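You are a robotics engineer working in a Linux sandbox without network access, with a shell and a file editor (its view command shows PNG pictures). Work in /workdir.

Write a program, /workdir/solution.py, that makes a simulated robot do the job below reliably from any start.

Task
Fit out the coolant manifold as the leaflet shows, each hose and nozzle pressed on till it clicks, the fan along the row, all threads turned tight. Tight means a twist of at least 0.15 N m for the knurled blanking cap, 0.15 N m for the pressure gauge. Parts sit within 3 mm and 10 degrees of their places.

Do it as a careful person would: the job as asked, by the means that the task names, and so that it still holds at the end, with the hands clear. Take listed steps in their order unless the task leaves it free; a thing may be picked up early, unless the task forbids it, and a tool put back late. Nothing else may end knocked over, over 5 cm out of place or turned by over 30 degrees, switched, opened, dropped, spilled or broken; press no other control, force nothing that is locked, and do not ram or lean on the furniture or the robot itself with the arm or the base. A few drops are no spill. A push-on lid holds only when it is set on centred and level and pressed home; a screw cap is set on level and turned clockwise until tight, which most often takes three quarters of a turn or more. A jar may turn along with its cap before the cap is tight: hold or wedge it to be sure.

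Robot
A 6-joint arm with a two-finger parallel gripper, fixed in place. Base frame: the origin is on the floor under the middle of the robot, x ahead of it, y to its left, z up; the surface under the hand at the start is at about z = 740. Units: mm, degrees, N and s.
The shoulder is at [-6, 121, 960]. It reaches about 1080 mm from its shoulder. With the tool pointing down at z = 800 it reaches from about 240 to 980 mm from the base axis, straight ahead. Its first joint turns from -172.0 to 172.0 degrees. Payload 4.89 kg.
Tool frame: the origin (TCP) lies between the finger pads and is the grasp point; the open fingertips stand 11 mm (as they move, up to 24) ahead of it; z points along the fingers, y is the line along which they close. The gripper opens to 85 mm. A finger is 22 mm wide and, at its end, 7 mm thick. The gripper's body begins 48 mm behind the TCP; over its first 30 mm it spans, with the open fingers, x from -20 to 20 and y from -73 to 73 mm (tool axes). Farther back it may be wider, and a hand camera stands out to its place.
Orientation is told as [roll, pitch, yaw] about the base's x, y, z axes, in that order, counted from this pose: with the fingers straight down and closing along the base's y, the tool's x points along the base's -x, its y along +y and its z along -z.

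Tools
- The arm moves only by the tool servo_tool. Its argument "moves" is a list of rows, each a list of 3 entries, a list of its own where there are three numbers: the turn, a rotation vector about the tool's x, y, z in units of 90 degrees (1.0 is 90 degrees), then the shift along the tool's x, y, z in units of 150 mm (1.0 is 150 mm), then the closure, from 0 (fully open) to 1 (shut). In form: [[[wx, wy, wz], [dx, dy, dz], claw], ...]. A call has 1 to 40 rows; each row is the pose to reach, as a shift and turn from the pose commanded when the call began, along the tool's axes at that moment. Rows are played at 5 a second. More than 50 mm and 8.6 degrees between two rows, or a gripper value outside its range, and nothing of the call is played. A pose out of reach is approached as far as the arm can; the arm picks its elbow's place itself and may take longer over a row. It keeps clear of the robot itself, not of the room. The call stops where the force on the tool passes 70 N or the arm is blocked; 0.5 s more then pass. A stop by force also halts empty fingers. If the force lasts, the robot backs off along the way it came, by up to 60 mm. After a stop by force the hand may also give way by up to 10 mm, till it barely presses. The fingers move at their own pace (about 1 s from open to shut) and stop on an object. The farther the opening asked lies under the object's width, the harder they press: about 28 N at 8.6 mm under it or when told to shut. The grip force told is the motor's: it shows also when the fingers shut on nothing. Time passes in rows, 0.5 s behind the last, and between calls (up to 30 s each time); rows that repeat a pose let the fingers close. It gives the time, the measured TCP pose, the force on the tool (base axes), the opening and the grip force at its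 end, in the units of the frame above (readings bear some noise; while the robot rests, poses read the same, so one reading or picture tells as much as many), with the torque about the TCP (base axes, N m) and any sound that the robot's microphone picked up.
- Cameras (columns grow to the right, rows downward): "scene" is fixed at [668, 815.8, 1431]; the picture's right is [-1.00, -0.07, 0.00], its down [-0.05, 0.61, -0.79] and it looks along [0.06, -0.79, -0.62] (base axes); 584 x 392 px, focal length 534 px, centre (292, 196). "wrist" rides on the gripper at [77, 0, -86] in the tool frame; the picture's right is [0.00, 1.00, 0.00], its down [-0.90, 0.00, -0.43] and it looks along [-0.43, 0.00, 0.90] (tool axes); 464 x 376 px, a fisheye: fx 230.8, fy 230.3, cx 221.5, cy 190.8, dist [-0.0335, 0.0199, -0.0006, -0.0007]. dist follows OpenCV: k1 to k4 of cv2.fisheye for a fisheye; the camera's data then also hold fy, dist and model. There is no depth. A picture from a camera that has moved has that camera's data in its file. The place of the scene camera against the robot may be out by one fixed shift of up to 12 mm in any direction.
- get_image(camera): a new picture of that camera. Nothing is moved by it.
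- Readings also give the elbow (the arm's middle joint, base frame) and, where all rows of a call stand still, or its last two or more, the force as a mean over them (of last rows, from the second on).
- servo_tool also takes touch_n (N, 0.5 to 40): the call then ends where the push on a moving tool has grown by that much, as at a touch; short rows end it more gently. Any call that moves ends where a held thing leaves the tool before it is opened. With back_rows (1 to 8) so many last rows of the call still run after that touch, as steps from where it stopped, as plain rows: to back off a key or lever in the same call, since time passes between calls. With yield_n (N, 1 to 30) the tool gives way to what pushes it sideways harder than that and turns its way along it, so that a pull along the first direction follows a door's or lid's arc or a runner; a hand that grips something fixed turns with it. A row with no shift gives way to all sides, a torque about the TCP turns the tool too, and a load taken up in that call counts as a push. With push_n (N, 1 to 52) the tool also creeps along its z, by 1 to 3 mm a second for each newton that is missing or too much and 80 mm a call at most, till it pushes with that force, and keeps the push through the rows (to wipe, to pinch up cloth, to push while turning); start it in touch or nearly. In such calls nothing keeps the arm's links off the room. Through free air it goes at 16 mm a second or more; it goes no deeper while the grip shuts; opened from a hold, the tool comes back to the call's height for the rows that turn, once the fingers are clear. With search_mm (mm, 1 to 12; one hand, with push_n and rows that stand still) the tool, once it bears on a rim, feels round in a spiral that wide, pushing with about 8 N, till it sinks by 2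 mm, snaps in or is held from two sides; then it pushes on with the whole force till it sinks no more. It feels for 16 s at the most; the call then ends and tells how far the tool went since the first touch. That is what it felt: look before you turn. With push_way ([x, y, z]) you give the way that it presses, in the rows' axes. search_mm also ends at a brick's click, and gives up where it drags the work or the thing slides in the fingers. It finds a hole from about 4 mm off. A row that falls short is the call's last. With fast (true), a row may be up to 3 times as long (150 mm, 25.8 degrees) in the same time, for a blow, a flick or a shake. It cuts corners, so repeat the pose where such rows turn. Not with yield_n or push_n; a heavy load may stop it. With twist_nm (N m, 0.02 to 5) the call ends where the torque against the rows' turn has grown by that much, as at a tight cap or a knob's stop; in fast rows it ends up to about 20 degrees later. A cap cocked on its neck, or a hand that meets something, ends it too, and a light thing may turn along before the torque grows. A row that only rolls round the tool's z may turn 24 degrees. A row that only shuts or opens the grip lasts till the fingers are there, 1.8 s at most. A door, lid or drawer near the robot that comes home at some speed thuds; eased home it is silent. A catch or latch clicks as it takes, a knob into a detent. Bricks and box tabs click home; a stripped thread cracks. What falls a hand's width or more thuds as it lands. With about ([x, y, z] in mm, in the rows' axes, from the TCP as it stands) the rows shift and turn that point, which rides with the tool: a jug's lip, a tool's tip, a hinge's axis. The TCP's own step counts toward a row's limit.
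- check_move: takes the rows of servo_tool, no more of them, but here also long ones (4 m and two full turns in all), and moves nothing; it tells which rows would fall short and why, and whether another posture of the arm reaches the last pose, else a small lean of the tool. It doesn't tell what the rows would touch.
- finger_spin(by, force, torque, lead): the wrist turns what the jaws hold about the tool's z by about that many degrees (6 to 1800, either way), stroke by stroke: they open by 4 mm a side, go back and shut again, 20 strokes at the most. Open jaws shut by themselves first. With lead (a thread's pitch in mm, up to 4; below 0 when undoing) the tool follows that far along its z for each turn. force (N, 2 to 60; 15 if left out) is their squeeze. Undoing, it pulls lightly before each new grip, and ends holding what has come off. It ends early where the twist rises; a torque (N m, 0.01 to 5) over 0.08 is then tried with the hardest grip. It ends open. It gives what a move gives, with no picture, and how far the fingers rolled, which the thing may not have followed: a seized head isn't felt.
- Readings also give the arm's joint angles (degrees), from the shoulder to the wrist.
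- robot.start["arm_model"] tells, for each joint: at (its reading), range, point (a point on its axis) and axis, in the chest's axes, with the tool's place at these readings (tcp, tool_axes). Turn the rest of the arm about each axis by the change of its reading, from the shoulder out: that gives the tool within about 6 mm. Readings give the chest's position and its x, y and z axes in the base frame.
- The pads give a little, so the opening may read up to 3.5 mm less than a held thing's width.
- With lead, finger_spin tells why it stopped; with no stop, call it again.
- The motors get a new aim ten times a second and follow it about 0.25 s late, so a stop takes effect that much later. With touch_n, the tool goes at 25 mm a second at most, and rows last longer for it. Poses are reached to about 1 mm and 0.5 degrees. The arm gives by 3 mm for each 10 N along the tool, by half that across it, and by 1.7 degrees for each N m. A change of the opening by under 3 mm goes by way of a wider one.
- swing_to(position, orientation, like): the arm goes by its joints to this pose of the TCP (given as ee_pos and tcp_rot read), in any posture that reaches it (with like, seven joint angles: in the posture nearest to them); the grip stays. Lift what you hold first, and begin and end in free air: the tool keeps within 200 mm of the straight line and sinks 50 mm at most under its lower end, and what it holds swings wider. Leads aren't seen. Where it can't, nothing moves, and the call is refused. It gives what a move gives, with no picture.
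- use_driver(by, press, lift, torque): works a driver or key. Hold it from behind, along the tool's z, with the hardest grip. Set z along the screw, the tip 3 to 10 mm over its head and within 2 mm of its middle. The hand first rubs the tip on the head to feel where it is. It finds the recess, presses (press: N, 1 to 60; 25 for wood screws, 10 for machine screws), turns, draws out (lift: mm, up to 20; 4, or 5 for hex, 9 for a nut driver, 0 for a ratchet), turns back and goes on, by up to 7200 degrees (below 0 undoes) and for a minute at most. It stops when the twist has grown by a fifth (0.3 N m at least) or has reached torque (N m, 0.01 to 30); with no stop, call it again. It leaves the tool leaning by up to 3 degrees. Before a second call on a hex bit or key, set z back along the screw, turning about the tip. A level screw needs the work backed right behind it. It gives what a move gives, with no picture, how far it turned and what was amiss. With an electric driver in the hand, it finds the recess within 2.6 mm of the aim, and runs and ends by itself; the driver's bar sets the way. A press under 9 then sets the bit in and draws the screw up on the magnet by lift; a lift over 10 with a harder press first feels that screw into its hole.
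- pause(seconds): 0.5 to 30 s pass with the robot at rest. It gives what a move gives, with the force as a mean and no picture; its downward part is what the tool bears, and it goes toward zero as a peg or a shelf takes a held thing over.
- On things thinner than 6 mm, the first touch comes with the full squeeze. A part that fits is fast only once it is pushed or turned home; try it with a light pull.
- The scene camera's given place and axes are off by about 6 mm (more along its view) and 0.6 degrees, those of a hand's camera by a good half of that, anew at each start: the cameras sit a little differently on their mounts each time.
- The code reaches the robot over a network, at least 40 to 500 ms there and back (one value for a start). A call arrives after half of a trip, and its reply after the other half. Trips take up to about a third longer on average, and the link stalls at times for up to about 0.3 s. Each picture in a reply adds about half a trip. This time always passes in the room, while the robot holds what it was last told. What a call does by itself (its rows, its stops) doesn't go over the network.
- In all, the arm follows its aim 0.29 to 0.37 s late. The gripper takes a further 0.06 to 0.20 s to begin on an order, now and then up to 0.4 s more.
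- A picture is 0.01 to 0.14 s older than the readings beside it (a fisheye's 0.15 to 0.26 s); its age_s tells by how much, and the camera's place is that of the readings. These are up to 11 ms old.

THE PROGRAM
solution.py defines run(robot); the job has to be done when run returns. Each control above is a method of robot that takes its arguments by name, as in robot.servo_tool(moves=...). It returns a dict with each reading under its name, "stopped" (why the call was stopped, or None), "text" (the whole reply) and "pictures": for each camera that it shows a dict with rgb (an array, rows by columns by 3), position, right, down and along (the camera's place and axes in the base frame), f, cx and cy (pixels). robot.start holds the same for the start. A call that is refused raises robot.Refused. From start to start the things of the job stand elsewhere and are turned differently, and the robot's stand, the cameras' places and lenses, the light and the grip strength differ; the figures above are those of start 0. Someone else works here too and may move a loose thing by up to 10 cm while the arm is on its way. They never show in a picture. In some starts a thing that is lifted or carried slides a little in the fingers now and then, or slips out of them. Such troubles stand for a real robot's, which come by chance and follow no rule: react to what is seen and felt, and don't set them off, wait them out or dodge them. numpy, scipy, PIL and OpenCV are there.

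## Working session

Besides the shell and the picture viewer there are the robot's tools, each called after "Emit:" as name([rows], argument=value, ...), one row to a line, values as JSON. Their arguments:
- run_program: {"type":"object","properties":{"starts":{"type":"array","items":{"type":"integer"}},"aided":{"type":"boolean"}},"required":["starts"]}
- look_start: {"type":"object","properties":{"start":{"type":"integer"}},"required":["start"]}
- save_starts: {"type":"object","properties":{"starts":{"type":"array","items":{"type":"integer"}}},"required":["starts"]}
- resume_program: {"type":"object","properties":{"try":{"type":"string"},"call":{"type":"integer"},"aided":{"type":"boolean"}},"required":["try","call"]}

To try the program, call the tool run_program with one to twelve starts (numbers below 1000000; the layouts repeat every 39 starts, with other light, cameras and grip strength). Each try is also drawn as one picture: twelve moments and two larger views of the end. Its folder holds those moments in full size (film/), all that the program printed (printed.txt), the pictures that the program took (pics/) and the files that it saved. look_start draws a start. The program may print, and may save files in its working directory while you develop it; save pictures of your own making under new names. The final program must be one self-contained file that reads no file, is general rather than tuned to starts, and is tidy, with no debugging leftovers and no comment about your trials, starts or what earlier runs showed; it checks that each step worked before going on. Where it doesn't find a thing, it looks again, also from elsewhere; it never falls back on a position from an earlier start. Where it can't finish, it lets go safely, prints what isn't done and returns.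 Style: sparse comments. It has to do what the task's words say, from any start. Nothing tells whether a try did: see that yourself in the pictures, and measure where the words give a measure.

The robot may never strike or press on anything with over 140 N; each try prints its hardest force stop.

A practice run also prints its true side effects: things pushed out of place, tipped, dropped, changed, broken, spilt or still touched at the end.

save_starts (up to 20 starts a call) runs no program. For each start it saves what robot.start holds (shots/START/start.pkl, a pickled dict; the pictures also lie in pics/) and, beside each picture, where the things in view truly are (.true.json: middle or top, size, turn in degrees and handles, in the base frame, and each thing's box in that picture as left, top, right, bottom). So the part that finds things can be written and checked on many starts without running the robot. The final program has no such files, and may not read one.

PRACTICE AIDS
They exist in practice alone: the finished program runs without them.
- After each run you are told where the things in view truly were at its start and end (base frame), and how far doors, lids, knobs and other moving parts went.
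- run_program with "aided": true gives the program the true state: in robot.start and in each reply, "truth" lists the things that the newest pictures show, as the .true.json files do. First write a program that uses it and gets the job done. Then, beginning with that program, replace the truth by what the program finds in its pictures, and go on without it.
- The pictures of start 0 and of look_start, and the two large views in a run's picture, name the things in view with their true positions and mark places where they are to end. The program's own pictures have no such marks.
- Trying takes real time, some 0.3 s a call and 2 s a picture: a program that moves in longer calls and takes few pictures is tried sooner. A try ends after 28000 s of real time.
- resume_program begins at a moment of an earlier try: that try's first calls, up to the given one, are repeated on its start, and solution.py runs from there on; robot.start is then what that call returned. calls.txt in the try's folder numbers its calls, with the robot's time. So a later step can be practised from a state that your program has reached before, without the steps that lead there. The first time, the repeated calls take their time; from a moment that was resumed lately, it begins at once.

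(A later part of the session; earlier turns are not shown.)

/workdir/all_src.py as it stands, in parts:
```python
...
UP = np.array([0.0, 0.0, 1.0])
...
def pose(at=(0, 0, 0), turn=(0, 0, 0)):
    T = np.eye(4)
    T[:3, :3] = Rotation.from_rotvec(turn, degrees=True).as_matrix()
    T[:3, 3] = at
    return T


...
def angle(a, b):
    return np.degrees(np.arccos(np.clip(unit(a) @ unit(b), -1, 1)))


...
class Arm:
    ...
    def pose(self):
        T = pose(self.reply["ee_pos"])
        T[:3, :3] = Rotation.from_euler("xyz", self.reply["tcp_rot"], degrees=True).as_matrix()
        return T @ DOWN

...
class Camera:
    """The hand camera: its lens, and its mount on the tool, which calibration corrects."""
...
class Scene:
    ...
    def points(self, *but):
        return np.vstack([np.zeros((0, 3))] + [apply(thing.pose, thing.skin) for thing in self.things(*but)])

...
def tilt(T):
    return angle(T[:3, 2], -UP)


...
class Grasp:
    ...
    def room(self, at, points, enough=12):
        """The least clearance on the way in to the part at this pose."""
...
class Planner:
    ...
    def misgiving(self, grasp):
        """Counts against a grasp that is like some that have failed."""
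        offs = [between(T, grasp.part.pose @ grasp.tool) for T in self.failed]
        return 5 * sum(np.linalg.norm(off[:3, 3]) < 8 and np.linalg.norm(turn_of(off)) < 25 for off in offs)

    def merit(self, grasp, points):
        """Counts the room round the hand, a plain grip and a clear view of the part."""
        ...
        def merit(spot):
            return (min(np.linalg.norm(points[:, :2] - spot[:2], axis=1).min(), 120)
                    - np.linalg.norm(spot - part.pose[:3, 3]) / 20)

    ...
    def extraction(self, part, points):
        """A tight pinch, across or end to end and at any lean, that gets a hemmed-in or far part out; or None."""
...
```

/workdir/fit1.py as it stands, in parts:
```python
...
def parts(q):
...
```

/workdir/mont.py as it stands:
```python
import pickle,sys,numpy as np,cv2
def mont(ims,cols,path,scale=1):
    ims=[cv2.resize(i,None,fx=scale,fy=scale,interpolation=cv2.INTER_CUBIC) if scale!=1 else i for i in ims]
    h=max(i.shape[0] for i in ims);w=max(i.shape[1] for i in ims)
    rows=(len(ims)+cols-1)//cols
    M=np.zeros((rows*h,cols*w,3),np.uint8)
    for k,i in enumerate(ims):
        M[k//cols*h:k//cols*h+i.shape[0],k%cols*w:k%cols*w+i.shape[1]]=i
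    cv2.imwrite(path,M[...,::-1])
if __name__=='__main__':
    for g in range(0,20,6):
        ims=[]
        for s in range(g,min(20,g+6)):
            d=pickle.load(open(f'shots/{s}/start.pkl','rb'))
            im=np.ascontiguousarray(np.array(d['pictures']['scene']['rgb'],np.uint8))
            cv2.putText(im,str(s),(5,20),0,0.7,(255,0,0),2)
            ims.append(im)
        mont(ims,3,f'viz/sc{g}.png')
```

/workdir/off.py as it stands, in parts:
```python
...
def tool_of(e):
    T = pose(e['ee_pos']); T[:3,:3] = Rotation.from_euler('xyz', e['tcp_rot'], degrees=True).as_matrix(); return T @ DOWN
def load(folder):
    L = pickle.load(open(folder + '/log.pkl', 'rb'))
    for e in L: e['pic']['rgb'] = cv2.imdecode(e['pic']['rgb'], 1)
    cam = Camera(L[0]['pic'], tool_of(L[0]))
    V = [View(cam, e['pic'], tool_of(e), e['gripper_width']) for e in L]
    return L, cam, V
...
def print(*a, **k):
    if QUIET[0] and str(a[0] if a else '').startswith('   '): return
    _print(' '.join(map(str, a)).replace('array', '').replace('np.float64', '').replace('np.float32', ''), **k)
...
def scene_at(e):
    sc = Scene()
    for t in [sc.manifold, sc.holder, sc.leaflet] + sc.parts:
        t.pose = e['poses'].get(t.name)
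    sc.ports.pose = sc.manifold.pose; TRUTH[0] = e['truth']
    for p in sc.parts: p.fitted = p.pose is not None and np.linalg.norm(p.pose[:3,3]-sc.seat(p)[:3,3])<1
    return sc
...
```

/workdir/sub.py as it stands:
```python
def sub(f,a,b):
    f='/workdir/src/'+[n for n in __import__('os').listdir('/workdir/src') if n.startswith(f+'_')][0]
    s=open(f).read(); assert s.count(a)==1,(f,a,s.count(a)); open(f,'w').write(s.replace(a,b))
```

```bash
cd /workdir && cat src/z_dev.py && cat t8.py && cat t9.py && cat sub.py && ls
```

```text
# ======== development wrapper
import pickle, time, traceback
LOG = []
class Spy:
    def __init__(s, robot):
        s.r = robot; s.start = robot.start; s.Refused = robot.Refused; s.last = robot.start; s.n = 0; s.truth = robot.start.get('truth')
        s.drops = 0; s.rng = np.random.default_rng(int(abs(sum(robot.start['ee_pos'])) * 10) + SEED); SPY.append(s); s.keep(robot.start)
    def keep(s, o):
        for cam, c in o['pictures'].items():
            if cam != 'wrist': continue
            c = dict(c); c['rgb'] = cv2.imencode('.jpg', np.asarray(c['rgb'], np.uint8), [cv2.IMWRITE_JPEG_QUALITY, 98, cv2.IMWRITE_JPEG_SAMPLING_FACTOR, cv2.IMWRITE_JPEG_SAMPLING_FACTOR_444])[1]
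            LOG.append(dict(n=s.n, pic=c, ee_pos=s.last['ee_pos'], tcp_rot=s.last['tcp_rot'], gripper_width=s.last['gripper_width'], truth=o.get('truth'), tag=TAG[0], **(dict(held=JOB[0].held and JOB[0].held.name, hold=JOB[0].hold, mount=JOB[0].camera.mount, poses={t.name: t.pose for t in JOB[0].scene.things()}) if JOB else {})))
    def __getattr__(s, name):
        def f(**kw):
            job = JOB[0] if JOB else None
            if INJECT and name == 'servo_tool' and job.held and len(kw) == 1 and len(kw['moves']) >= 14 and job.grasp.rest[2, 2] > .9 and s.drops < 7 and s.rng.random() < INJECT:
                m = kw['moves']; k = int(s.rng.uniform(.35, .9) * len(m)); c = max(1 - (job.arm.width + 16) / 85, 0); s.drops += 1
                s.r.servo_tool(moves=m[:k] + [[a, b, c] for a, b, _ in m[k:k + 3]])
                o = s.r.servo_tool(moves=[[[0, 0, 0], [0, 0, 0], 1]]); s.n += 2; s.last = o
                print(f"DROP {job.held.name} at {o['ee_pos']}")
                return dict(o, stopped='dropped')
            o = getattr(s.r, name)(**kw); s.n += 1
            if 'ee_pos' in o: s.last = o
            if name == 'get_image':
                s.keep(o); s.truth = o.get('truth')
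                return o
            k = {a: b for a, b in kw.items() if a != 'moves'}
            extra = [l for l in o['text'].split('\n') if not l.startswith(('chest', 'elbow', 'joint', 'clock', 'ee_pos', 'tcp_rot', 'force', 'mean force', 'ft_', 'grip'))]
            if 'ee_pos' in o and VERBOSE:
                print(f"  .{s.n} t{o['clock']:.0f} {name[:6]} {len(kw.get('moves', []))} {k or ''} {o['ee_pos']} {o['tcp_rot']} F{o.get('mean force', o['force'])} Tz{o['ft_torque'][2]} w{o['gripper_width']} g{o['grip_force']} {' | '.join(extra)[:170]}")
            return o
        return f
TAG = ['']; JOB = []; SPY = []
def true_of(part, at):
    c = [t for t in SPY[0].truth or [] if t['name'] == part.name or ('cap' in part.name and 'cap' in t['name'])]
    return min(c, key=lambda t: np.linalg.norm(at - t['centre'])) if c else None
def ERR(part, T):
    m = apply(T, part.middle); t = true_of(part, m)
    return t and ((m - t['centre']).round(1), t['tilt'])
VERBOSE = True
INJECT, SEED = 0.4, 1
TRACE = []
_print = print
def print(*a):
    TRACE.append(' '.join(map(str, a)).replace('array', '').replace('np.float64', ''))
_run = run
def run(robot):
    t = time.time(); c = time.process_time()
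    try:
        _run(Spy(robot))
    finally:
        pickle.dump(LOG, open('log.pkl', 'wb'))
        open('trace.txt', 'w').write('\n'.join(TRACE) + '\n')
        _print(' / '.join(t[:60] for t in TRACE if not t.startswith((' ', '==', 'restaging')) and 'left the f' not in t)[-500:])
        _print('real', round(time.time() - t), 'cpu', round(time.process_time() - c), 'pics', len(LOG))
exec(open('/workdir/off.py').read())
L,cam,V=replay('runs/021_start16')
idx=[i for i,e in enumerate(L) if e.get('poses') and e['poses'].get('wide nozzle') is not None and abs(e['poses']['wide nozzle'][2,2])<.3]
e=L[idx[0]]; sc=scene_at(e); p=sc.parts[8]; pickle.dump((e['poses'],cam.mount),open('stuck16.pkl','wb'))
print(p.pose.round(2), idx[:10])
ims=[crop(V[i],apply(p.pose,p.middle),120,3,[p.placed()]) for i in idx[:3]]
cv2.imwrite('viz/s16.png',np.hstack(ims)[...,::-1])
pts=sc.points(p); best=[]
for yaw,pitch,roll in product(range(0,360,10),range(-45,46,8),(0,10,-10,20,-20)):
    T=tool_pose(p.pose[:3,3],yaw,pitch)@pose(turn=(roll,0,0)); t=between(p.pose,T); skew=abs(90-angle(t[:3,1],UP))
    for h,o,d in product((8,15),(0,5,-5,9,-9),(2,5)):
        g=Grasp(p,shifted(t,h*UP)@pose((o,0,d)),None,3); best.append((round(g.room(p.pose,pts,5),1),yaw,pitch,roll,round(skew),h,o,d,g.width))
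for b in sorted(best,reverse=True)[:15]: print(b)
exec(open('/workdir/off.py').read())
L=pickle.load(open('runs/020_start12/log.pkl','rb'))[:1]; L[0]['pic']['rgb']=cv2.imdecode(L[0]['pic']['rgb'],1); cam=Camera(L[0]['pic'],tool_of(L[0]))
rng=np.random.default_rng(int(sys.argv[1])); t0=time.time(); from collections import Counter; C=Counter()
while time.time()-t0<float(sys.argv[2]):
    sc=Scene(); mx=rng.choice([790,840,890]); my=rng.choice([-90,-40,10,60,110]); sc.manifold.pose=sc.ports.pose=pose((mx,my,TABLE))
    sc.holder.pose=pose((rng.uniform(700,900),my+rng.choice([-1,1])*rng.uniform(210,300),TABLE),(0,0,rng.uniform(0,90))); sc.leaflet.pose=pose((mx+300,my-40,TABLE),(0,0,rng.uniform(-6,6)))
    k=rng.integers(11); p=sc.parts[k]
    for q in sc.parts[:k]: q.pose=sc.seat(q)@pose(turn=(0,0,0)); q.fitted=True
    def drop(q,t,c,r):
        while True:
            xy=c+rng.uniform(-1,1,2)*r
            for lev in (TABLE+BLOCK_HEIGHT,TABLE+PLATE_HEIGHT,TABLE):
                at=np.r_[xy,lev]
                if not sc.bears(at) or (lev>TABLE and q is not p): continue
                T=pose(at,rng.uniform(0,360)*UP)@q.rest(t,rng.uniform(0,360) if q.round else 0); pts=sc.points(q)
                if gap(faces_of(q.placed(T)),pts[pts[:,2]>lev+.5])>(0.5 if q is p else 25) and xy[0]<mx+290: q.pose=T; return
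    for q in sc.parts[k+1:]: drop(q,0,np.array([mx-20,my]),np.array([200,380]))
    near=rng.random()<.5
    drop(p,rng.choice([0,p.lying_tilt,180 if p.height<35 else p.lying_tilt],p=[.15,.65,.2]),np.array([mx-(0 if near else 30),my]),np.array([100,170] if near else [300,480]))
    pl=Planner(sc,cam); start=(p.name,apply(p.pose,p.middle).round(),round(angle(p.pose[:3,2],UP)),p.pose[:3,2].round(1),'manifold',mx,my); steps=[]
    for i in range(7):
        if pl.grasp_from_above(p) is not None: break
        cands=[p]+[o for o in sorted(sc.loose(p),key=lambda o:apart(o.pose,p.pose)) if apart(o.pose,p.pose)<120]
        for f,c in product((pl.restaging,pl.extraction),cands):
            t1=time.time(); g=f(c,sc.points(c))
            if g: steps.append((f.__name__[0]+'p'*(c is p),round(tilt(c.pose@g.tool)),g.width,round(g.room(c.pose,sc.points(c)),1),round(angle(g.rest[:3,2],UP)),round(time.time()-t1))); c.pose=pl.place(g); C[f.__name__]+=1; break
        else: steps.append('STUCK'); break
    else: steps.append('LOOP')
    res=steps[-1] if steps and isinstance(steps[-1],str) else len(steps); C[res]+=1
    if isinstance(res,str) or res>3 or any(s[0][0]=='e' for s in steps): print(*start[:4],'rel',(start[1]-(mx,my,TABLE)).round(),steps,flush=True)
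print(C)
def sub(f,a,b):
    f='/workdir/src/'+[n for n in __import__('os').listdir('/workdir/src') if n.startswith(f+'_')][0]
    s=open(f).read(); assert s.count(a)==1,(f,a,s.count(a)); open(f,'w').write(s.replace(a,b))
all_src.py
bak
body.py
coarse.py
devlib.py
ed.py
exp_tail.py
fit0.py
fit1.py
grip.py
mk.sh
mock.py
mont.py
off.py
par0.pkl
par1.pkl
pics
pr.sh
runs
shots
solution.py
src
start0
stuck16.pkl
sub.py
t.py
t2.py
t3.py
t4.py
t5.py
t6.py
t7.py
t8.py
t9.py
tints.pkl
tr.sh
viz
```

```bash
cd /workdir && cat mock.py && cat off.py && cat tr.sh
```

```text
exec(open("/workdir/off.py").read())
import json
seed=int(sys.argv[1]); PF=float(sys.argv[2]); QUIET[0]=len(sys.argv)<4
rng=np.random.default_rng(seed); JOB=[]
BASE=np.log([95,130,125.])
def rgb(c,dl=0):
    l,a,b={'red':(-.3,1.2,-.2),'purple':(-.2,.6,.6),'blue':(-.4,-.4,.7),'green':(-.5,-.6,-.5),'yellow':(0,.4,-1.2),'black':(-1.5,.15,0),'brass':(0,.3,-.45),'grey':(-.3,.18,.02),'white':(.45,.2,0),'any':(.45,.2,0)}[c]
    v=np.array([a,0,b]); return tuple(np.clip(np.exp(BASE+v-v.mean()+l+dl)-4,0,255).tolist())
class Robot:
    class Refused(Exception): pass
    def __init__(s):
        st=pickle.load(open('shots/0/start.pkl','rb')); s.pic=st['pictures']['wrist']; s.T=tool_of(st); s.cam=Camera(s.pic,s.T)
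        s.w=85.; s.held=None; s.n=0; sc=s.sc=Scene(); sc.manifold.pose=sc.ports.pose=pose((790,10,TABLE))
        sc.holder.pose=pose((800,270,TABLE),(0,0,20)); sc.leaflet.pose=pose((1060,-30,TABLE),(0,0,-5))
        for p in sc.parts: s.scatter(p,(780,0),230,0.05)
        s.start=s.reply(); s.start['pictures']=s.get_image('wrist')['pictures']
    def scatter(s,p,c,r,pl):
        while True:
            t=rng.choice([0,p.lying_tilt,180 if p.height<35 else 0],p=[1-pl,pl*.7,pl*.3])
            for lev in (TABLE+BLOCK_HEIGHT,TABLE):
                at=np.r_[np.add(c[:2],rng.uniform(-r,r,2)),lev]
                if lev>TABLE and (r>100 or not s.sc.bears(at)): continue
                T=pose(at,rng.uniform(0,360)*UP)@p.rest(t,rng.uniform(0,360) if p.round else 0); pts=s.sc.points(p)
                if np.linalg.norm(at[:2]-s.T[:2,3])<50 and s.T[2,3]<800: continue
                if gap(faces_of(p.placed(T)),pts[pts[:,2]>lev+.5])>1.5 and (lev>TABLE or s.sc.bears(at)): p.pose=T; p.fast=False; p.turned=0; return
            r+=1
    def reply(s,text='',stopped=None,**k):
        s.n+=1
        if s.held: s.held.pose=s.T@s.hold
        TRUTH[0]=[dict(name=p.name,centre=apply(p.pose,p.middle),tilt=round(angle(p.pose[:3,2],UP))) for p in s.sc.parts]
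        return dict(ee_pos=s.T[:3,3].tolist(),tcp_rot=Rotation.from_matrix((s.T@np.linalg.inv(DOWN))[:3,:3]).as_euler('xyz',degrees=True).tolist(),gripper_width=s.w,text=text,stopped=stopped,pictures={},**k)
    def get_image(s,camera):
        P=s.T@s.cam.stated; pic=dict(s.pic,position=P[:3,3],right=P[:3,0],down=P[:3,1],along=P[:3,2],rgb=np.full((376,464,3),100))
        v=View(s.cam,pic,s.T,s.w); im=np.full((752,928,3),np.exp(BASE)-4,np.float32); items=[]
        for t in s.sc.things():
            for i,q in enumerate(t.placed()):
                c='brass' if t.name=='ports' else t.colours.split()[0]; d=np.linalg.norm(q.mean(0)-P[:3,3]); big=np.ptp(q,axis=0).max()>100
                if big:
                    items.append((2000-q[:,2].max(),q,rgb(c,-.35))); items.append((1999-q[:,2].max(),q[q[:,2]>q[:,2].max()-1] if c!='any' else q,rgb(c))); continue
                if 'gauge' in t.name and i==0: c='brass'
                items.append((d,q,rgb(c,-.12*(i%2) if t.name!='ports' else -.4)))
            if 'gauge' in t.name and angle(t.pose[:3,2],P[:3,3]-apply(t.pose,29*UP))<88: items.append((d-1,apply(t.pose,t.dial),rgb('white')))
            if 'cap' in t.name and angle(-t.pose[:3,2],P[:3,3]-t.pose[:3,3])<88: items.append((d-1,apply(t.pose,rings([(6,0)])),rgb('brass',-.7)))
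        for d,q,c in sorted(items,key=lambda i:-i[0]):
            if ((q-P[:3,3])@P[:3,2]).min()>5: cv2.fillPoly(im,[np.round((next(v.polygons([q]))*2+.5)*8).astype(np.int32)],c,shift=3)
        pic['rgb']=cv2.GaussianBlur(cv2.resize(im,(464,376),interpolation=cv2.INTER_AREA),(0,0),.6)+rng.normal(0,1,(376,464,3))
        return dict(s.reply(),pictures={'wrist':pic})
    def port(s,p):
        for q in s.sc.parts:
            if (q is p or 'cap' in q.name and 'cap' in p.name) and apart(s.sc.seat(q),p.pose)<4: return s.sc.seat(q)
    def shut(s):
        for p in s.sc.parts:
            l=apply(between(s.T,p.pose),p.skin); m=(abs(l[:,0])<11)&(l[:,2]<fingertip(24))&(l[:,2]>-15)&(abs(l[:,1])<s.w/2+1)
            if m.sum()>5: s.held=p; s.hold=shifted(between(s.T,p.pose),(0,-(l[m,1].max()+l[m,1].min())/2,0)); s.w=np.ptp(l[m,1]); return
        s.w=0
    def servo_tool(s,moves,touch_n=None,push_n=None,search_mm=None):
        json.dumps(moves); assert 0<len(moves)<=40; T0=s.T; prev=s.T
        if push_n and s.held and s.port(s.held) is not None:
            if search_mm and rng.random()>PF:
                s.T=shifted(s.T,s.port(s.held)[:3,3]-s.held.pose[:3,3]); s.held.fast=True; return s.reply('heard: snap')
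            return s.reply()
        for w,d,c in moves:
            T=T0@pose(np.multiply(d,150),np.multiply(w,90)); st=between(prev,T); prev=T
            assert np.linalg.norm(st[:3,3])<=50 and np.linalg.norm(turn_of(st))<=8.6
            if c<.99: s.held=None; s.w=85*(1-c)
            elif not s.held and s.w>0: s.shut()
            p=s.held
            if p:
                dz=T[2,3]-s.T[2,3]; P=T@s.hold; seat=s.port(p)
                if p.fast and touch_n and T[2,3]-T0[2,3]>1.5: return s.reply(stopped='touch')
                floor=seat[2,3]+(0 if p.fast else 5-p.turned/212) if seat is not None else TABLE
                if dz<0 and seat is not None and not p.screwed and not p.fast and (touch_n or 0)>10 and lowest(P,p.pieces)<floor and rng.random()>PF: p.fast=True; s.T=shifted(T,seat[:3,3]-P[:3,3]); return s.reply('heard: snap',stopped='touch')
                if dz<0 and lowest(P,p.pieces)<floor-.3: s.T=shifted(T,(floor-lowest(P,p.pieces))*UP); return s.reply(stopped='touch')
                if len(moves)>16 and not touch_n:
                    if rng.random()<PF/25: s.T=T; s.held=None; s.w=0; s.scatter(p,P[:3,3],40,.7); print('  (dropped)',apply(p.pose,p.middle).round(),round(angle(p.pose[:3,2],UP))); return s.reply(stopped='left the tool')
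                    if rng.random()<PF/25: s.hold=pose((0,0,14))@pose(rng.normal(0,2,3)*(1,0,1),(0,rng.normal(0,4),0))@pose((0,0,-14))@s.hold; print('  (slid)')
            s.T=T
            if p: p.pose=T@s.hold
            if clearance(T,round(s.w),s.sc.points(p))<-1: print('  COLLISION',T[:3,3].round(),round(clearance(T,round(s.w),s.sc.points(p)),1)) if Posture(T).possible else print('  IMPOSSIBLE')
        if not s.held and len(moves)>12 and s.w>80 and rng.random()<PF/8:
            p=min(s.sc.parts,key=lambda p:apart(p.pose,s.T)+1e3*p.fast)
            if not p.fast: s.scatter(p,p.pose[:3,3],70,0); print('  (moved)',p.name)
        return s.reply()
    def finger_spin(s,by,force,lead,torque=None):
        json.dumps([by,lead]); 
        if not s.held: s.shut()
        p=s.held
        if by<0: p.turned=0; p.fast=False; return s.reply(**{'fingers rolled':by})
        jam=p.turned==0 and rng.random()<PF/3; n=100 if jam else min(by,1060-p.turned); p.turned+=n; p.fast=True
        p.pose=shifted(s.port(p),(5-p.turned/212)*UP); s.held=None; s.w+=13
        return s.reply('rose to the torque' if n<by else '',**{'fingers rolled':n})
r=Robot(); t=time.time()
_p=print
def print(*a):
    if not str(a[0]).startswith('=='): _p(*a,end=' / ' if QUIET[0] else '\n')
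run(r); print('TRUE LEFT',[p.name for p in r.sc.parts if not p.fast],r.n,round(time.time()-t)); _print()
import pickle, sys, time, glob
SRC = [f for f in sorted(glob.glob('/workdir/src/[a-y]_*.py'))]
exec(compile(''.join(open(f).read() for f in SRC), 'all_src.py', 'exec'))
open('/workdir/all_src.py','w').write(''.join(open(f).read() for f in SRC))
from mont import mont
def tool_of(e):
    T = pose(e['ee_pos']); T[:3,:3] = Rotation.from_euler('xyz', e['tcp_rot'], degrees=True).as_matrix(); return T @ DOWN
def load(folder):
    L = pickle.load(open(folder + '/log.pkl', 'rb'))
    for e in L: e['pic']['rgb'] = cv2.imdecode(e['pic']['rgb'], 1)
    cam = Camera(L[0]['pic'], tool_of(L[0]))
    V = [View(cam, e['pic'], tool_of(e), e['gripper_width']) for e in L]
    return L, cam, V
def draw(v, shapes, k=2, col=(255,0,0), im=None):
    if im is None: im = cv2.resize(v.rgb.astype(np.uint8), None, fx=k, fy=k, interpolation=cv2.INTER_CUBIC)
    for pieces in shapes:
        p, n = v.outline(pieces)
        for q in v.project(p):
            cv2.circle(im, tuple(np.round((q + .5) * k - .5).astype(int).tolist()), 0, col, -1)
    return im
NAMES = {'pressure gauge':0,'five-link hose':3,'three-link hose':4,'four-link hose':5,'two-link hose':6,'fan nozzle':7,'wide nozzle':8,'bell nozzle':9,'fine nozzle':10}
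TAG=['']; TRUTH=[[]]
def ERR(part, T):
    m = apply(T, part.middle)
    c = [t for t in TRUTH[0] or [] if t['name'] == part.name or ('cap' in part.name and 'cap' in t['name'])]
    t = min(c, key=lambda t: np.linalg.norm(m - t['centre'])) if c else None
    return t and ((m - t['centre']).round(1), t['tilt'])
_print = print
QUIET=[True]
def print(*a, **k):
    if QUIET[0] and str(a[0] if a else '').startswith('   '): return
    _print(' '.join(map(str, a)).replace('array', '').replace('np.float64', '').replace('np.float32', ''), **k)
def calibrated(folder):
    L, cam, V = load(folder)
    sc = Scene(); sc.find_manifold(V[1:2]); calibrated.score = 0
    sc.measure_manifold(V[1:6], cam, False)
    cam.doubt = 4
    for v in V: v.refresh()
    sc.measure_manifold(V[1:9], cam, True)
    return L, cam, V, sc.manifold.pose
def all_truth(L):
    out = []
    for e in L:
        for t in e['truth'] or []:
            if not any(o['name']==t['name'] and np.linalg.norm(np.subtract(o['centre'],t['centre']))<5 for o in out): out.append(t)
    return out
def replay(folder):
    L, cam, V = load(folder)
    cam.mount = L[-1]['mount']; cam.doubt = 4
    for v in V: v.refresh()
    return L, cam, V
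def scene_at(e):
    sc = Scene()
    for t in [sc.manifold, sc.holder, sc.leaflet] + sc.parts:
        t.pose = e['poses'].get(t.name)
    sc.ports.pose = sc.manifold.pose; TRUTH[0] = e['truth']
    for p in sc.parts: p.fitted = p.pose is not None and np.linalg.norm(p.pose[:3,3]-sc.seat(p)[:3,3])<1
    return sc
def crop(v, at, size=80, k=3, shapes=()):
    im = draw(v, shapes, k); c = (v.project(np.array(at, float)) + .5) * k
    return cv2.getRectSubPix(im, (size*k, size*k), tuple(np.clip(c,0,2000).tolist()))
# usage: tr.sh folder 'part' [n]
awk -v p="== $2" 'index($0,"==")==1{on=(index($0,p)==1)} on' runs/$1/trace.txt | sed -E 's/; the commanded.*//; s/the force on the tool changed by as much as was asked/TOUCH/; s/stopped in row/r/; s/servo_ //; s/the tool went since the first touch//; s/it sank and bears.*/sank/; s/[][(){}'"'"']//g; s/ +/ /g' | grep -v -E 'w8[45]\.[0-9] g|bore' | cut -c1-160
```

```bash
cd /workdir && cp -r src bak/src3 && cat > ed.py <<'EOF'
from sub import sub
sub('e','''        """A tight pinch, across or end to end and at any lean, that gets a hemmed-in or far part out; or None."""''',
 '''        """A tight pinch, at any lean and skew, that gets a hemmed-in or far part out; or None."""''')
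sub('e','''            heights = [p[:, 2].mean() for p in part.pieces] if skew < 32 else [part.height / 2] if skew > 73 else []
            awkward = min(skew, 90 - skew) / 12 + tilt(T) / 30 + abs(roll) / 15
            for height, offset, depth in product(heights, (0, 7, -7), (4, 9)):''',
'''            heights = {part.height / 2} | {piece[:, 2].mean() for piece in part.pieces if skew < 50}
            awkward = (min(skew, 90 - skew) / 20) ** 2 + tilt(T) / 30 + abs(roll) / 15
            for height, offset, depth in product(heights, (0, 7, -7), (2, 5, 9)):''')
sub('e','''                        options.append((room - awkward - off_centre - self.misgiving(grasp), grasp))''',
'''                        slippery = 3 * (grasp.width < 20)
                        options.append((room - awkward - off_centre - slippery - self.misgiving(grasp), grasp))''')
sub('e','''                    options.append((self.merit(grasp, points) - steepest / 8, grasp))''',
'''                    if grasp.width >= 20:
                        options.append((self.merit(grasp, points) - steepest / 8, grasp))''')
sub('d','''                     (180, [0] if part.height < 35 else [])]''',
'''                     (56, range(0, 360, 45) if part.dial is not None else []),
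                     (180, [0] if part.height < 35 else [])]''')
EOF
python ed.py && cat > t8.py <<'EOF'
exec(open('/workdir/off.py').read())
L=pickle.load(open('runs/020_start12/log.pkl','rb'))[:1]; L[0]['pic']['rgb']=cv2.imdecode(L[0]['pic']['rgb'],1); cam=Camera(L[0]['pic'],tool_of(L[0]))
poses,mount=pickle.load(open('stuck16.pkl','rb')); cam.mount=mount
sc=scene_at(dict(poses=poses,truth=None)); p=sc.parts[8]; pl=Planner(sc,cam)
t=time.time(); g=pl.extraction(p,sc.points(p)); print(time.time()-t)
if g:
    T=p.pose@g.tool; print(tilt(T),g.width,g.room(p.pose,sc.points(p)),abs(90-angle(g.tool[:3,1],UP)))
for q in sc.parts: print(q.name,q.width,q.lying_tilt,q.height)
EOF
export OMP_NUM_THREADS=1; python t8.py
```

```text
9.872088432312012
21.090581178999095 31 1.740880012512207 35.63197182902198
pressure gauge 39.6 90 29.0
left blanking cap 24.4 90 15.0
right blanking cap 24.4 90 15.0
five-link hose 23.4 90 92.00567419195512
three-link hose 23.4 90 60.00567419195513
four-link hose 23.4 90 76.00567419195512
two-link hose 23.4 90 44.00567419195513
fan nozzle 23.4 106 40.0
wide nozzle 24.0 100 31.0
bell nozzle 31.8 82 33.0
fine nozzle 23.4 104 44.0
```

```bash
cd /workdir && ls shots | tr '\n' ' ' && ls shots/0 shots/0/pics && python -c "
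import json,glob
f=sorted(glob.glob('shots/0/pics/*.true.json'))
for x in f: print(x); print(open(x).read()[:1500])
" ; ls runs | tr '\n' ' '; cat mont.py
```

```text
0 1 10 11 12 13 14 15 16 17 18 19 2 20 21 22 23 24 25 26 27 28 29 3 30 31 32 33 34 35 36 37 38 39 4 5 6 7 8 9 shots/0:
pics
start.pkl

shots/0/pics:
000_scene.json
000_scene.png
000_scene.true.json
000_wrist.json
000_wrist.png
000_wrist.true.json
shots/0/pics/000_scene.true.json
{"time_s": 0.0, "things": [{"name": "three-link hose", "centre": [919.0, 86.0, 770.0], "size": [24.0, 23.0, 60.0], "yaw": -97.0, "tilt": 0, "foot_top_z": [740.0, 800.0], "box": [186, 211, 201, 241]}, {"name": "wide nozzle", "centre": [661.0, 20.0, 755.0], "size": [24.0, 22.0, 31.0], "yaw": -51.0, "tilt": 0, "foot_top_z": [740.0, 771.0], "box": [324, 208, 336, 226]}, {"name": "five-link hose", "centre": [785.0, 219.0, 798.0], "size": [24.0, 23.0, 92.0], "yaw": -112.0, "tilt": 0, "foot_top_z": [752.0, 844.0], "box": [245, 248, 261, 294]}, {"name": "fan nozzle", "centre": [982.0, -47.0, 760.0], "size": [42.0, 22.0, 40.0], "yaw": -7.0, "tilt": 0, "foot_top_z": [740.0, 780.0], "box": [168, 176, 187, 196]}, {"name": "two-link hose", "centre": [874.0, 353.0, 762.0], "size": [24.0, 23.0, 44.0], "yaw": 68.0, "tilt": 0, "foot_top_z": [740.0, 784.0], "box": [175, 336, 193, 363]}, {"name": "fine nozzle", "centre": [915.0, -102.0, 762.0], "size": [24.0, 22.0, 44.0], "yaw": -5.0, "tilt": 0, "foot_top_z": [740.0, 784.0], "box": [210, 162, 221, 182]}, {"name": "four-link hose", "centre": [625.0, 119.0, 778.0], "size": [24.0, 23.0, 76.0], "yaw": -140.0, "tilt": 0, "foot_top_z": [740.0, 816.0], "box": [342, 226, 357, 263]}, {"name": "bell nozzle", "centre": [908.0, -192.0, 756.0], "size": [32.0, 32.0, 33.0], "yaw": -160.0, "tilt": 0, "foot_top_z": [740.0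, 773.0], "box": [218, 141, 232, 159]}, {"name": "knurled blanking cap", "centre": [694.0, -39.0, 747.0], "size": [25.0, 25.0, 15.0], "yaw": 1
shots/0/pics/000_wrist.true.json
{"time_s": 0.0, "things": [{"name": "three-link hose", "centre": [919.0, 86.0, 770.0], "size": [24.0, 23.0, 60.0], "yaw": -97.0, "tilt": 0, "foot_top_z": [740.0, 800.0], "box": [113, 295, 130, 316]}, {"name": "wide nozzle", "centre": [661.0, 20.0, 755.0], "size": [24.0, 22.0, 31.0], "yaw": -51.0, "tilt": 0, "foot_top_z": [740.0, 771.0], "box": [65, 221, 78, 236]}, {"name": "five-link hose", "centre": [785.0, 219.0, 798.0], "size": [24.0, 23.0, 92.0], "yaw": -112.0, "tilt": 0, "foot_top_z": [752.0, 844.0], "box": [141, 270, 163, 306]}, {"name": "fan nozzle", "centre": [982.0, -47.0, 760.0], "size": [42.0, 22.0, 40.0], "yaw": -7.0, "tilt": 0, "foot_top_z": [740.0, 780.0]}, {"name": "two-link hose", "centre": [874.0, 353.0, 762.0], "size": [24.0, 23.0, 44.0], "yaw": 68.0, "tilt": 0, "foot_top_z": [740.0, 784.0], "box": [208, 292, 218, 309]}, {"name": "fine nozzle", "centre": [915.0, -102.0, 762.0], "size": [24.0, 22.0, 44.0], "yaw": -5.0, "tilt": 0, "foot_top_z": [740.0, 784.0]}, {"name": "four-link hose", "centre": [625.0, 119.0, 778.0], "size": [24.0, 23.0, 76.0], "yaw": -140.0, "tilt": 0, "foot_top_z": [740.0, 816.0], "box": [85, 209, 109, 238]}, {"name": "bell nozzle", "centre": [908.0, -192.0, 756.0], "size": [32.0, 32.0, 33.0], "yaw": -160.0, "tilt": 0, "foot_top_z": [740.0, 773.0]}, {"name": "knurled blanking cap", "centre": [694.0, -39.0, 747.0], "size": [25.0, 25.0, 15.0], "yaw": 149.0, "tilt": 0, "foot_top_z": [740.0, 755.0], "box": [55, 230, 66, 242]}, {"name": "knurl
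002_start1 004_start0 005_start0 006_start0 007_start0 008_start0 009_start0 010_start0 010_start1 010_start20 010_start4 011_start10 011_start2 011_start21 011_start22 011_start28 011_start3 011_start36 011_start5 011_start6 011_start7 011_start8 011_start9 012_start0 012_start1 013_start0 013_start1 013_start5 013_start7 014_start10 014_start2 014_start21 014_start28 015_start10 015_start2 015_start21 015_start28 016_start21 016_start29 016_start3 016_start36 017_start29 018_start29 020_start12 021_start13 021_start14 021_start15 021_start16 021_start17 021_start52 import pickle,sys,numpy as np,cv2
def mont(ims,cols,path,scale=1):
    ims=[cv2.resize(i,None,fx=scale,fy=scale,interpolation=cv2.INTER_CUBIC) if scale!=1 else i for i in ims]
    h=max(i.shape[0] for i in ims);w=max(i.shape[1] for i in ims)
    rows=(len(ims)+cols-1)//cols
    M=np.zeros((rows*h,cols*w,3),np.uint8)
    for k,i in enumerate(ims):
        M[k//cols*h:k//cols*h+i.shape[0],k%cols*w:k%cols*w+i.shape[1]]=i
    cv2.imwrite(path,M[...,::-1])
if __name__=='__main__':
    for g in range(0,20,6):
        ims=[]
        for s in range(g,min(20,g+6)):
            d=pickle.load(open(f'shots/{s}/start.pkl','rb'))
            im=np.ascontiguousarray(np.array(d['pictures']['scene']['rgb'],np.uint8))
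            cv2.putText(im,str(s),(5,20),0,0.7,(255,0,0),2)
            ims.append(im)
        mont(ims,3,f'viz/sc{g}.png')
```

```bash
cd /workdir && export OMP_NUM_THREADS=1; (python -u t9.py 11 400 > /tmp/t9a.txt 2>&1 &); python -u t9.py 12 400 > /tmp/t9b.txt 2>&1; sleep 30; tail -n 12 /tmp/t9a.txt /tmp/t9b.txt | cut -c1-220
```

```text
==> /tmp/t9a.txt <==
five-link hose [1142. -392.  752.] 90 [-0.7 -0.8  0. ] rel [ 252. -402.   12.] ['STUCK']
fine nozzle [973.  78. 748.] 104 [ 0.9 -0.2 -0.2] rel [83. 18.  8.] [('ep', 15, 23, 1.1, 104, 10), ('rp', 49, 23, (10.1), 0, 1)]
bell nozzle [939. -26. 780.] 82 [0.7 0.7 0.1] rel [49. 64. 40.] ['STUCK']
bell nozzle [ 758. -130.  754.] 82 [ 0.4 -0.9  0.1] rel [-82. -90.  14.] [('r', 0, 23, 12, 0, 6), ('ep', 0, 36, 12, 82, 17), ('rp', 37, 31, 12, 0, 1)]
left blanking cap [1018. -330.  752.] 90 [-0.  1.  0.] rel [ 128. -290.   12.] [('r', 25, 23, 10.8, 0, 4), ('r', 15, 31, 12, 0, 3), ('r', 45, 24, 11.7, 0, 1), ('ep', 30, 20, 12, 90, 2), ('rp', 45, 24, 12, 0, 0)]
fine nozzle [824. -67. 748.] 104 [-0.1 -1.  -0.2] rel [-66. -27.   8.] [('ep', 15, 46, 7.4, 104, 6), ('rp', 49, 23, (10.1), 0, 1)]
fine nozzle [1074.   85.  748.] 104 [ 0.4 -0.9 -0.2] rel [234.  75.   8.] ['STUCK']
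wide nozzle [800. 163. 776.] 100 [ 0.8 -0.6 -0.2] rel [10. 53. 36.] [('r', 0, 32, 12, 0, 12), ('ep', 15, 28, 4.0, 100, 4), ('rp', 46, 24, 12, 0, 1)]
right blanking cap [1112. -489.  748.] 180 [ 0.  0. -1.] rel [ 222. -399.    8.] ['STUCK']
left blanking cap [1035.  -15.  752.] 90 [-0.1  1.   0. ] rel [ 245. -125.   12.] [('ep', 15, 20, 12, 90, 5), ('rp', 45, 24, 12, 0, 0)]
fine nozzle [712.  20. 748.] 104 [-0.2 -0.9 -0.2] rel [-78.  10.   8.] [('ep', 0, 46, 7.5, 104, 7), ('rp', 49, 23, (10.1), 0, 1)]
Counter({'restaging': 149, 2: 54, 1: 30, 0: 15, 'extraction': 13, 3: 5, 'STUCK': 4, 4: 1, 5: 1})

==> /tmp/t9b.txt <==
five-link hose [801. -86. 778.] 90 [1.  0.3 0. ] rel [-39. -46.  38.] [('r', 0, 23, 12, 0, 15), ('ep', 0, 31, 5.2, 90, 12), ('rp', 45, 23, 12, 0, 1)]
right blanking cap [978. -98. 748.] 180 [ 0.  0. -1.] rel [88. -8.  8.] [('r', 25, 23, 12, 0, 3), ('ep', 15, 24, 9.1, 180, 2), ('rp', 45, 24, 12, 90, 1), ('rp', 45, 24, 12, 0, 0)]
left blanking cap [905.  23. 752.] 90 [0.7 0.7 0. ] rel [65. 13. 12.] [('r', 15, 23, 12, 0, 2), ('ep', 0, 28, 4.8, 90, 5), ('rp', 45, 24, 12, 0, 0)]
four-link hose [717.  93. 752.] 90 [ 0.1 -1.   0. ] rel [-73.  33.  12.] [('r', 0, 23, 12, 0, 11), ('ep', 0, 76, 6.3, 90, 14), ('rp', 45, 23, 12, 0, 1)]
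wide nozzle [977.  15. 750.] 100 [-0.7  0.7 -0.2] rel [ 87. 105.  10.] [('ep', 0, 34, 7.0, 100, 5), ('rp', 46, 24, 12, 0, 1)]
left blanking cap [857. -29. 752.] 90 [ 0.7 -0.7  0. ] rel [ 67. -89.  12.] [('r', 0, 23, 12, 0, 4), ('r', 0, 24, 12, 0, 7), ('r', 0, 23, 12, 0, 14), ('ep', 0, 27, 4.3, 90, 7), ('rp', 45, 24, 12, 0, 0)]
fan nozzle [823. 103. 774.] 106 [-0.9 -0.4 -0.3] rel [-17.  43.  34.] ['STUCK']
four-link hose [865. 106. 778.] 90 [-0.9  0.3  0. ] rel [-25.  46.  38.] [('ep', 0, 25, 5.0, 90, 12), ('rp', 45, 23, 12, 0, 0)]
pressure gauge [1137.  463.  760.] 90 [0.8 0.6 0. ] rel [247. 353.  20.] ['STUCK']
fan nozzle [1045.  548.  748.] 106 [-0.9 -0.2 -0.3] rel [205. 438.   8.] ['STUCK']
wide nozzle [807. 122. 776.] 100 [-0.6  0.8 -0.2] rel [17. 62. 36.] [('ep', 33, 33, 1.9, 100, 10), ('rp', 45, 24, 12, 0, 0)]
Counter({'restaging': 130, 1: 42, 2: 38, 0: 14, 'extraction': 12, 'STUCK': 5, 3: 5, 4: 1, 5: 1})
```

```bash
cd /workdir && python - <<'EOF'
import json
d=json.load(open('shots/0/pics/000_scene.true.json'))
for t in d['things'][8:]: print(t)
print([k for k in d])
EOF
ls runs/021_start13 runs/021_start13/pics | head -30
```

```text
{'name': 'knurled blanking cap', 'centre': [694.0, -39.0, 747.0], 'size': [25.0, 25.0, 15.0], 'yaw': 149.0, 'tilt': 0, 'foot_top_z': [740.0, 755.0], 'box': [309, 194, 321, 206]}
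{'name': 'knurled blanking cap', 'centre': [620.0, -195.0, 747.0], 'size': [25.0, 25.0, 15.0], 'yaw': 155.0, 'tilt': 0, 'foot_top_z': [740.0, 755.0], 'box': [345, 154, 356, 165]}
{'name': 'pressure gauge', 'centre': [718.0, -154.0, 754.0], 'size': [40.0, 40.0, 29.0], 'yaw': -107.0, 'tilt': 0, 'foot_top_z': [740.0, 769.0], 'box': [298, 155, 316, 173]}
{'name': 'hose holder', 'centre': [769.0, 258.0, 751.0], 'size': [110.0, 110.0, 22.0], 'yaw': -112.0, 'tilt': 0, 'foot_top_z': [740.0, 762.0], 'box': [215, 279, 306, 350]}
['time_s', 'things']
runs/021_start13:
calls.txt
film
film.png
log.pkl
pics
printed.txt
solution.py
trace.txt

runs/021_start13/pics:
000_scene.json
000_scene.png
000_wrist.json
000_wrist.png
002_wrist.json
002_wrist.png
005_wrist.json
005_wrist.png
008_wrist.json
008_wrist.png
011_wrist.json
011_wrist.png
014_wrist.json
014_wrist.png
016_wrist.json
016_wrist.png
019_wrist.json
019_wrist.png
022_wrist.json
```

```bash
cd /workdir && cat > leaf.py <<'EOF'
exec(open('/workdir/off.py').read())
import json, os
def rect(folder):
    f=sorted(glob.glob(folder+'/pics/*_wrist.json'))
    if len(f)<2: return None
    c=json.load(open(f[1])); c['rgb']=cv2.imread(f[1][:-4]+'png')[...,::-1]
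    return c['rgb'][225:376,60:400]
folders=sys.argv[2:]
ims=[]
for f in folders:
    im=rect(f)
    if im is None: continue
    im=np.ascontiguousarray(im[::-1,::-1]); cv2.putText(im,f.split('start')[1],(3,14),0,.5,(255,0,0),1); ims.append(im)
mont(ims,3,sys.argv[1],1.5)
EOF
python leaf.py viz/leaf.png runs/011_start{10,2,21,22,28,3,36,5,6,7,8,9} runs/021_start{13,14,15,16,17} runs/020_start12
```

```text
(no output)
```

View /workdir/viz/leaf.png

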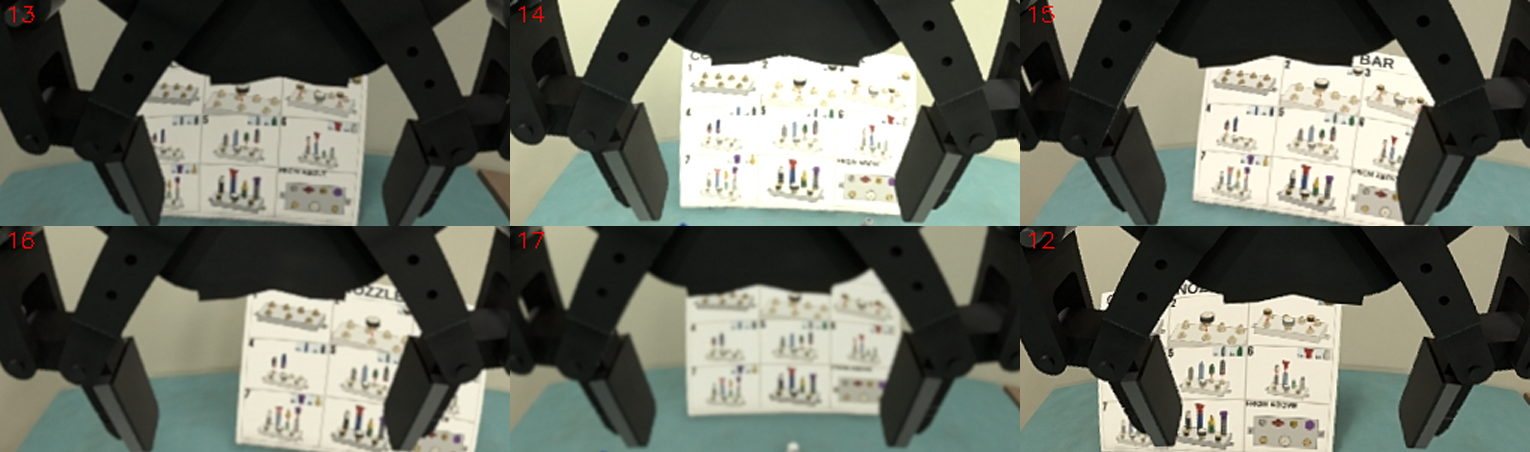

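```bash
cd /workdir && cat > leaf2.py <<'EOF'
exec(open('/workdir/off.py').read())
ims=[]
for s in range(39):
    d=pickle.load(open(f'shots/{s}/start.pkl','rb'))
    im=np.ascontiguousarray(np.array(d['pictures']['scene']['rgb'],np.uint8)[0:330,0:200])
    im=cv2.resize(im,None,fx=1,fy=.8); cv2.putText(im,str(s),(3,14),0,.5,(255,0,0),1); ims.append(im)
mont(ims,10,'viz/leaf2.png',1)
EOF
python leaf2.py
```

```text
(no output)
```

View /workdir/viz/leaf2.png

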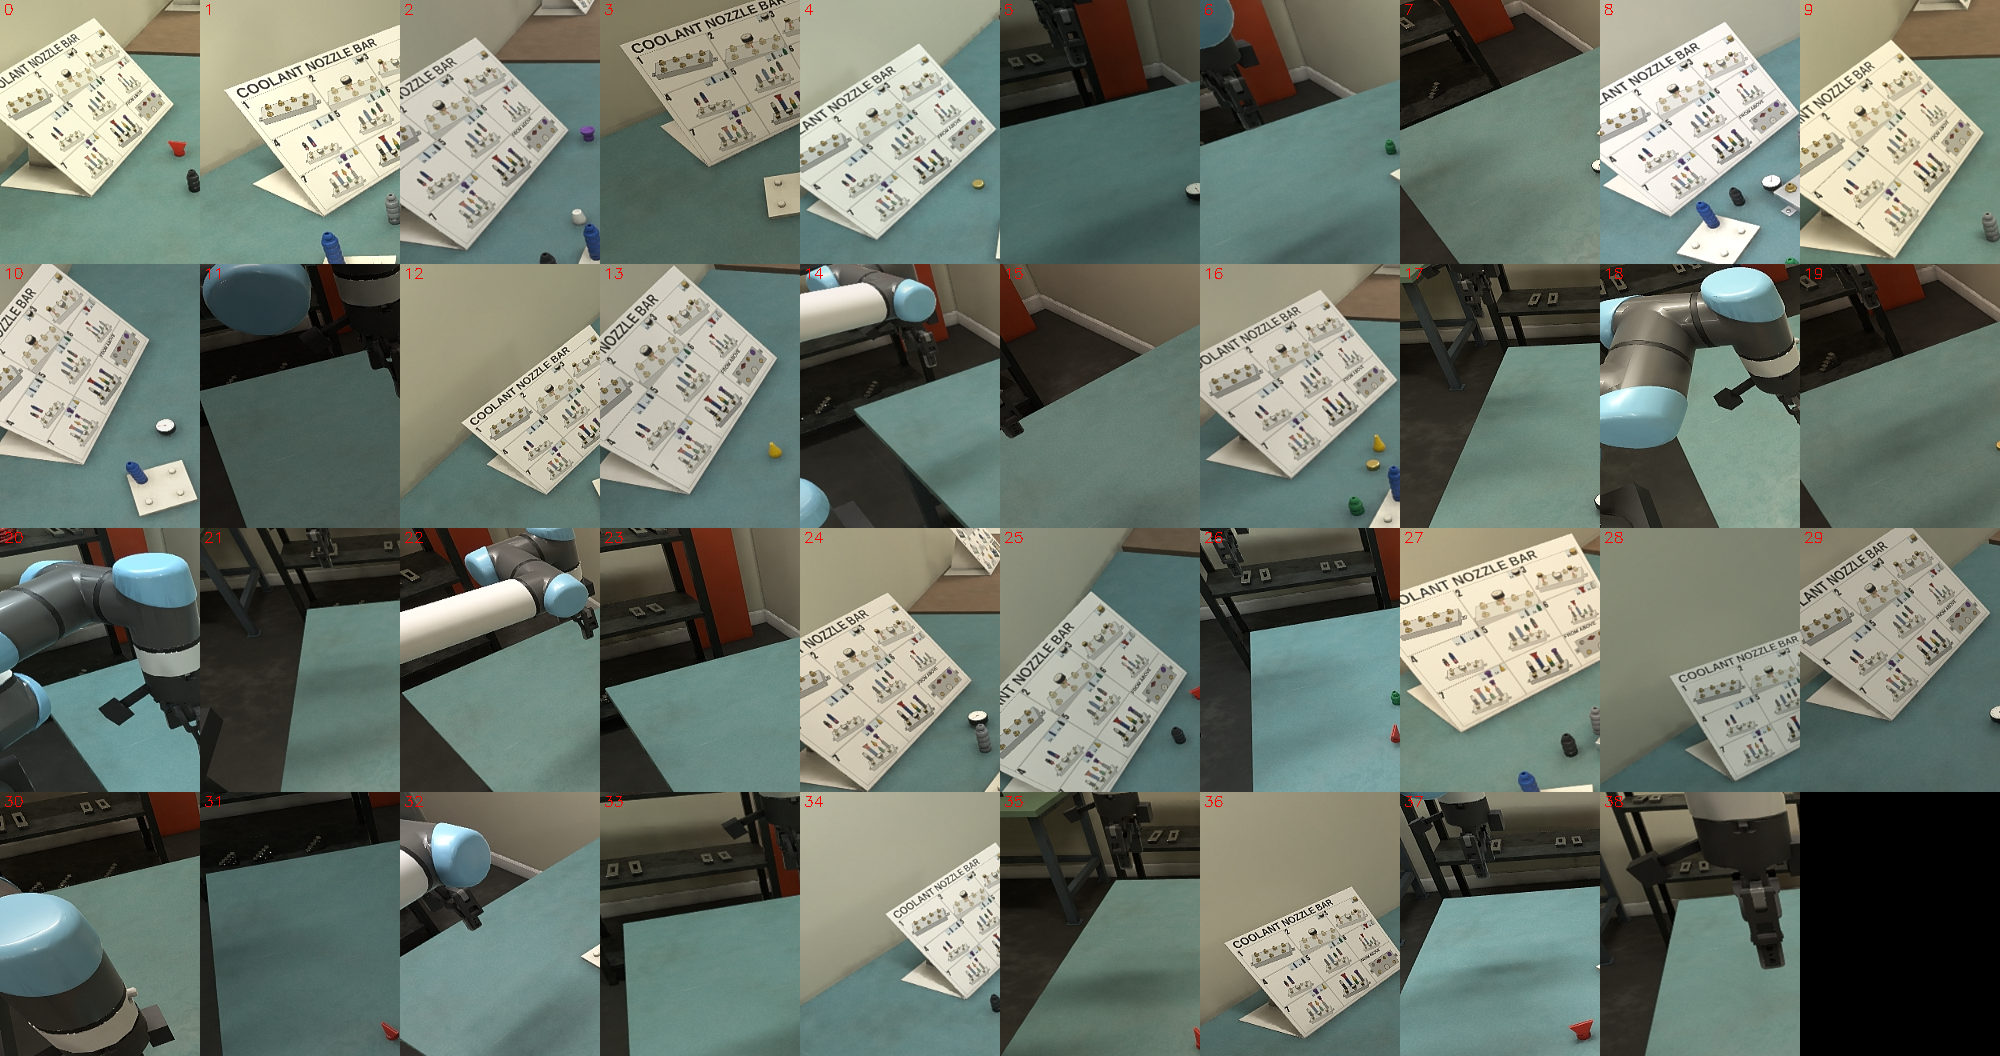

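```bash
cd /workdir && cat > leaf2.py <<'EOF'
exec(open('/workdir/off.py').read())
ims=[]
for s in [5,6,7,11,14,15,17,18,19,20,21,22,23,26,30,31,32,33,35,37,38]:
    d=pickle.load(open(f'shots/{s}/start.pkl','rb'))
    im=np.ascontiguousarray(np.array(d['pictures']['scene']['rgb'],np.uint8)[20:290,-270:])
    cv2.putText(im,str(s),(3,14),0,.5,(255,0,0),1); ims.append(im)
mont(ims,7,'viz/leaf2.png',1)
EOF
python leaf2.py
```

```text
(no output)
```

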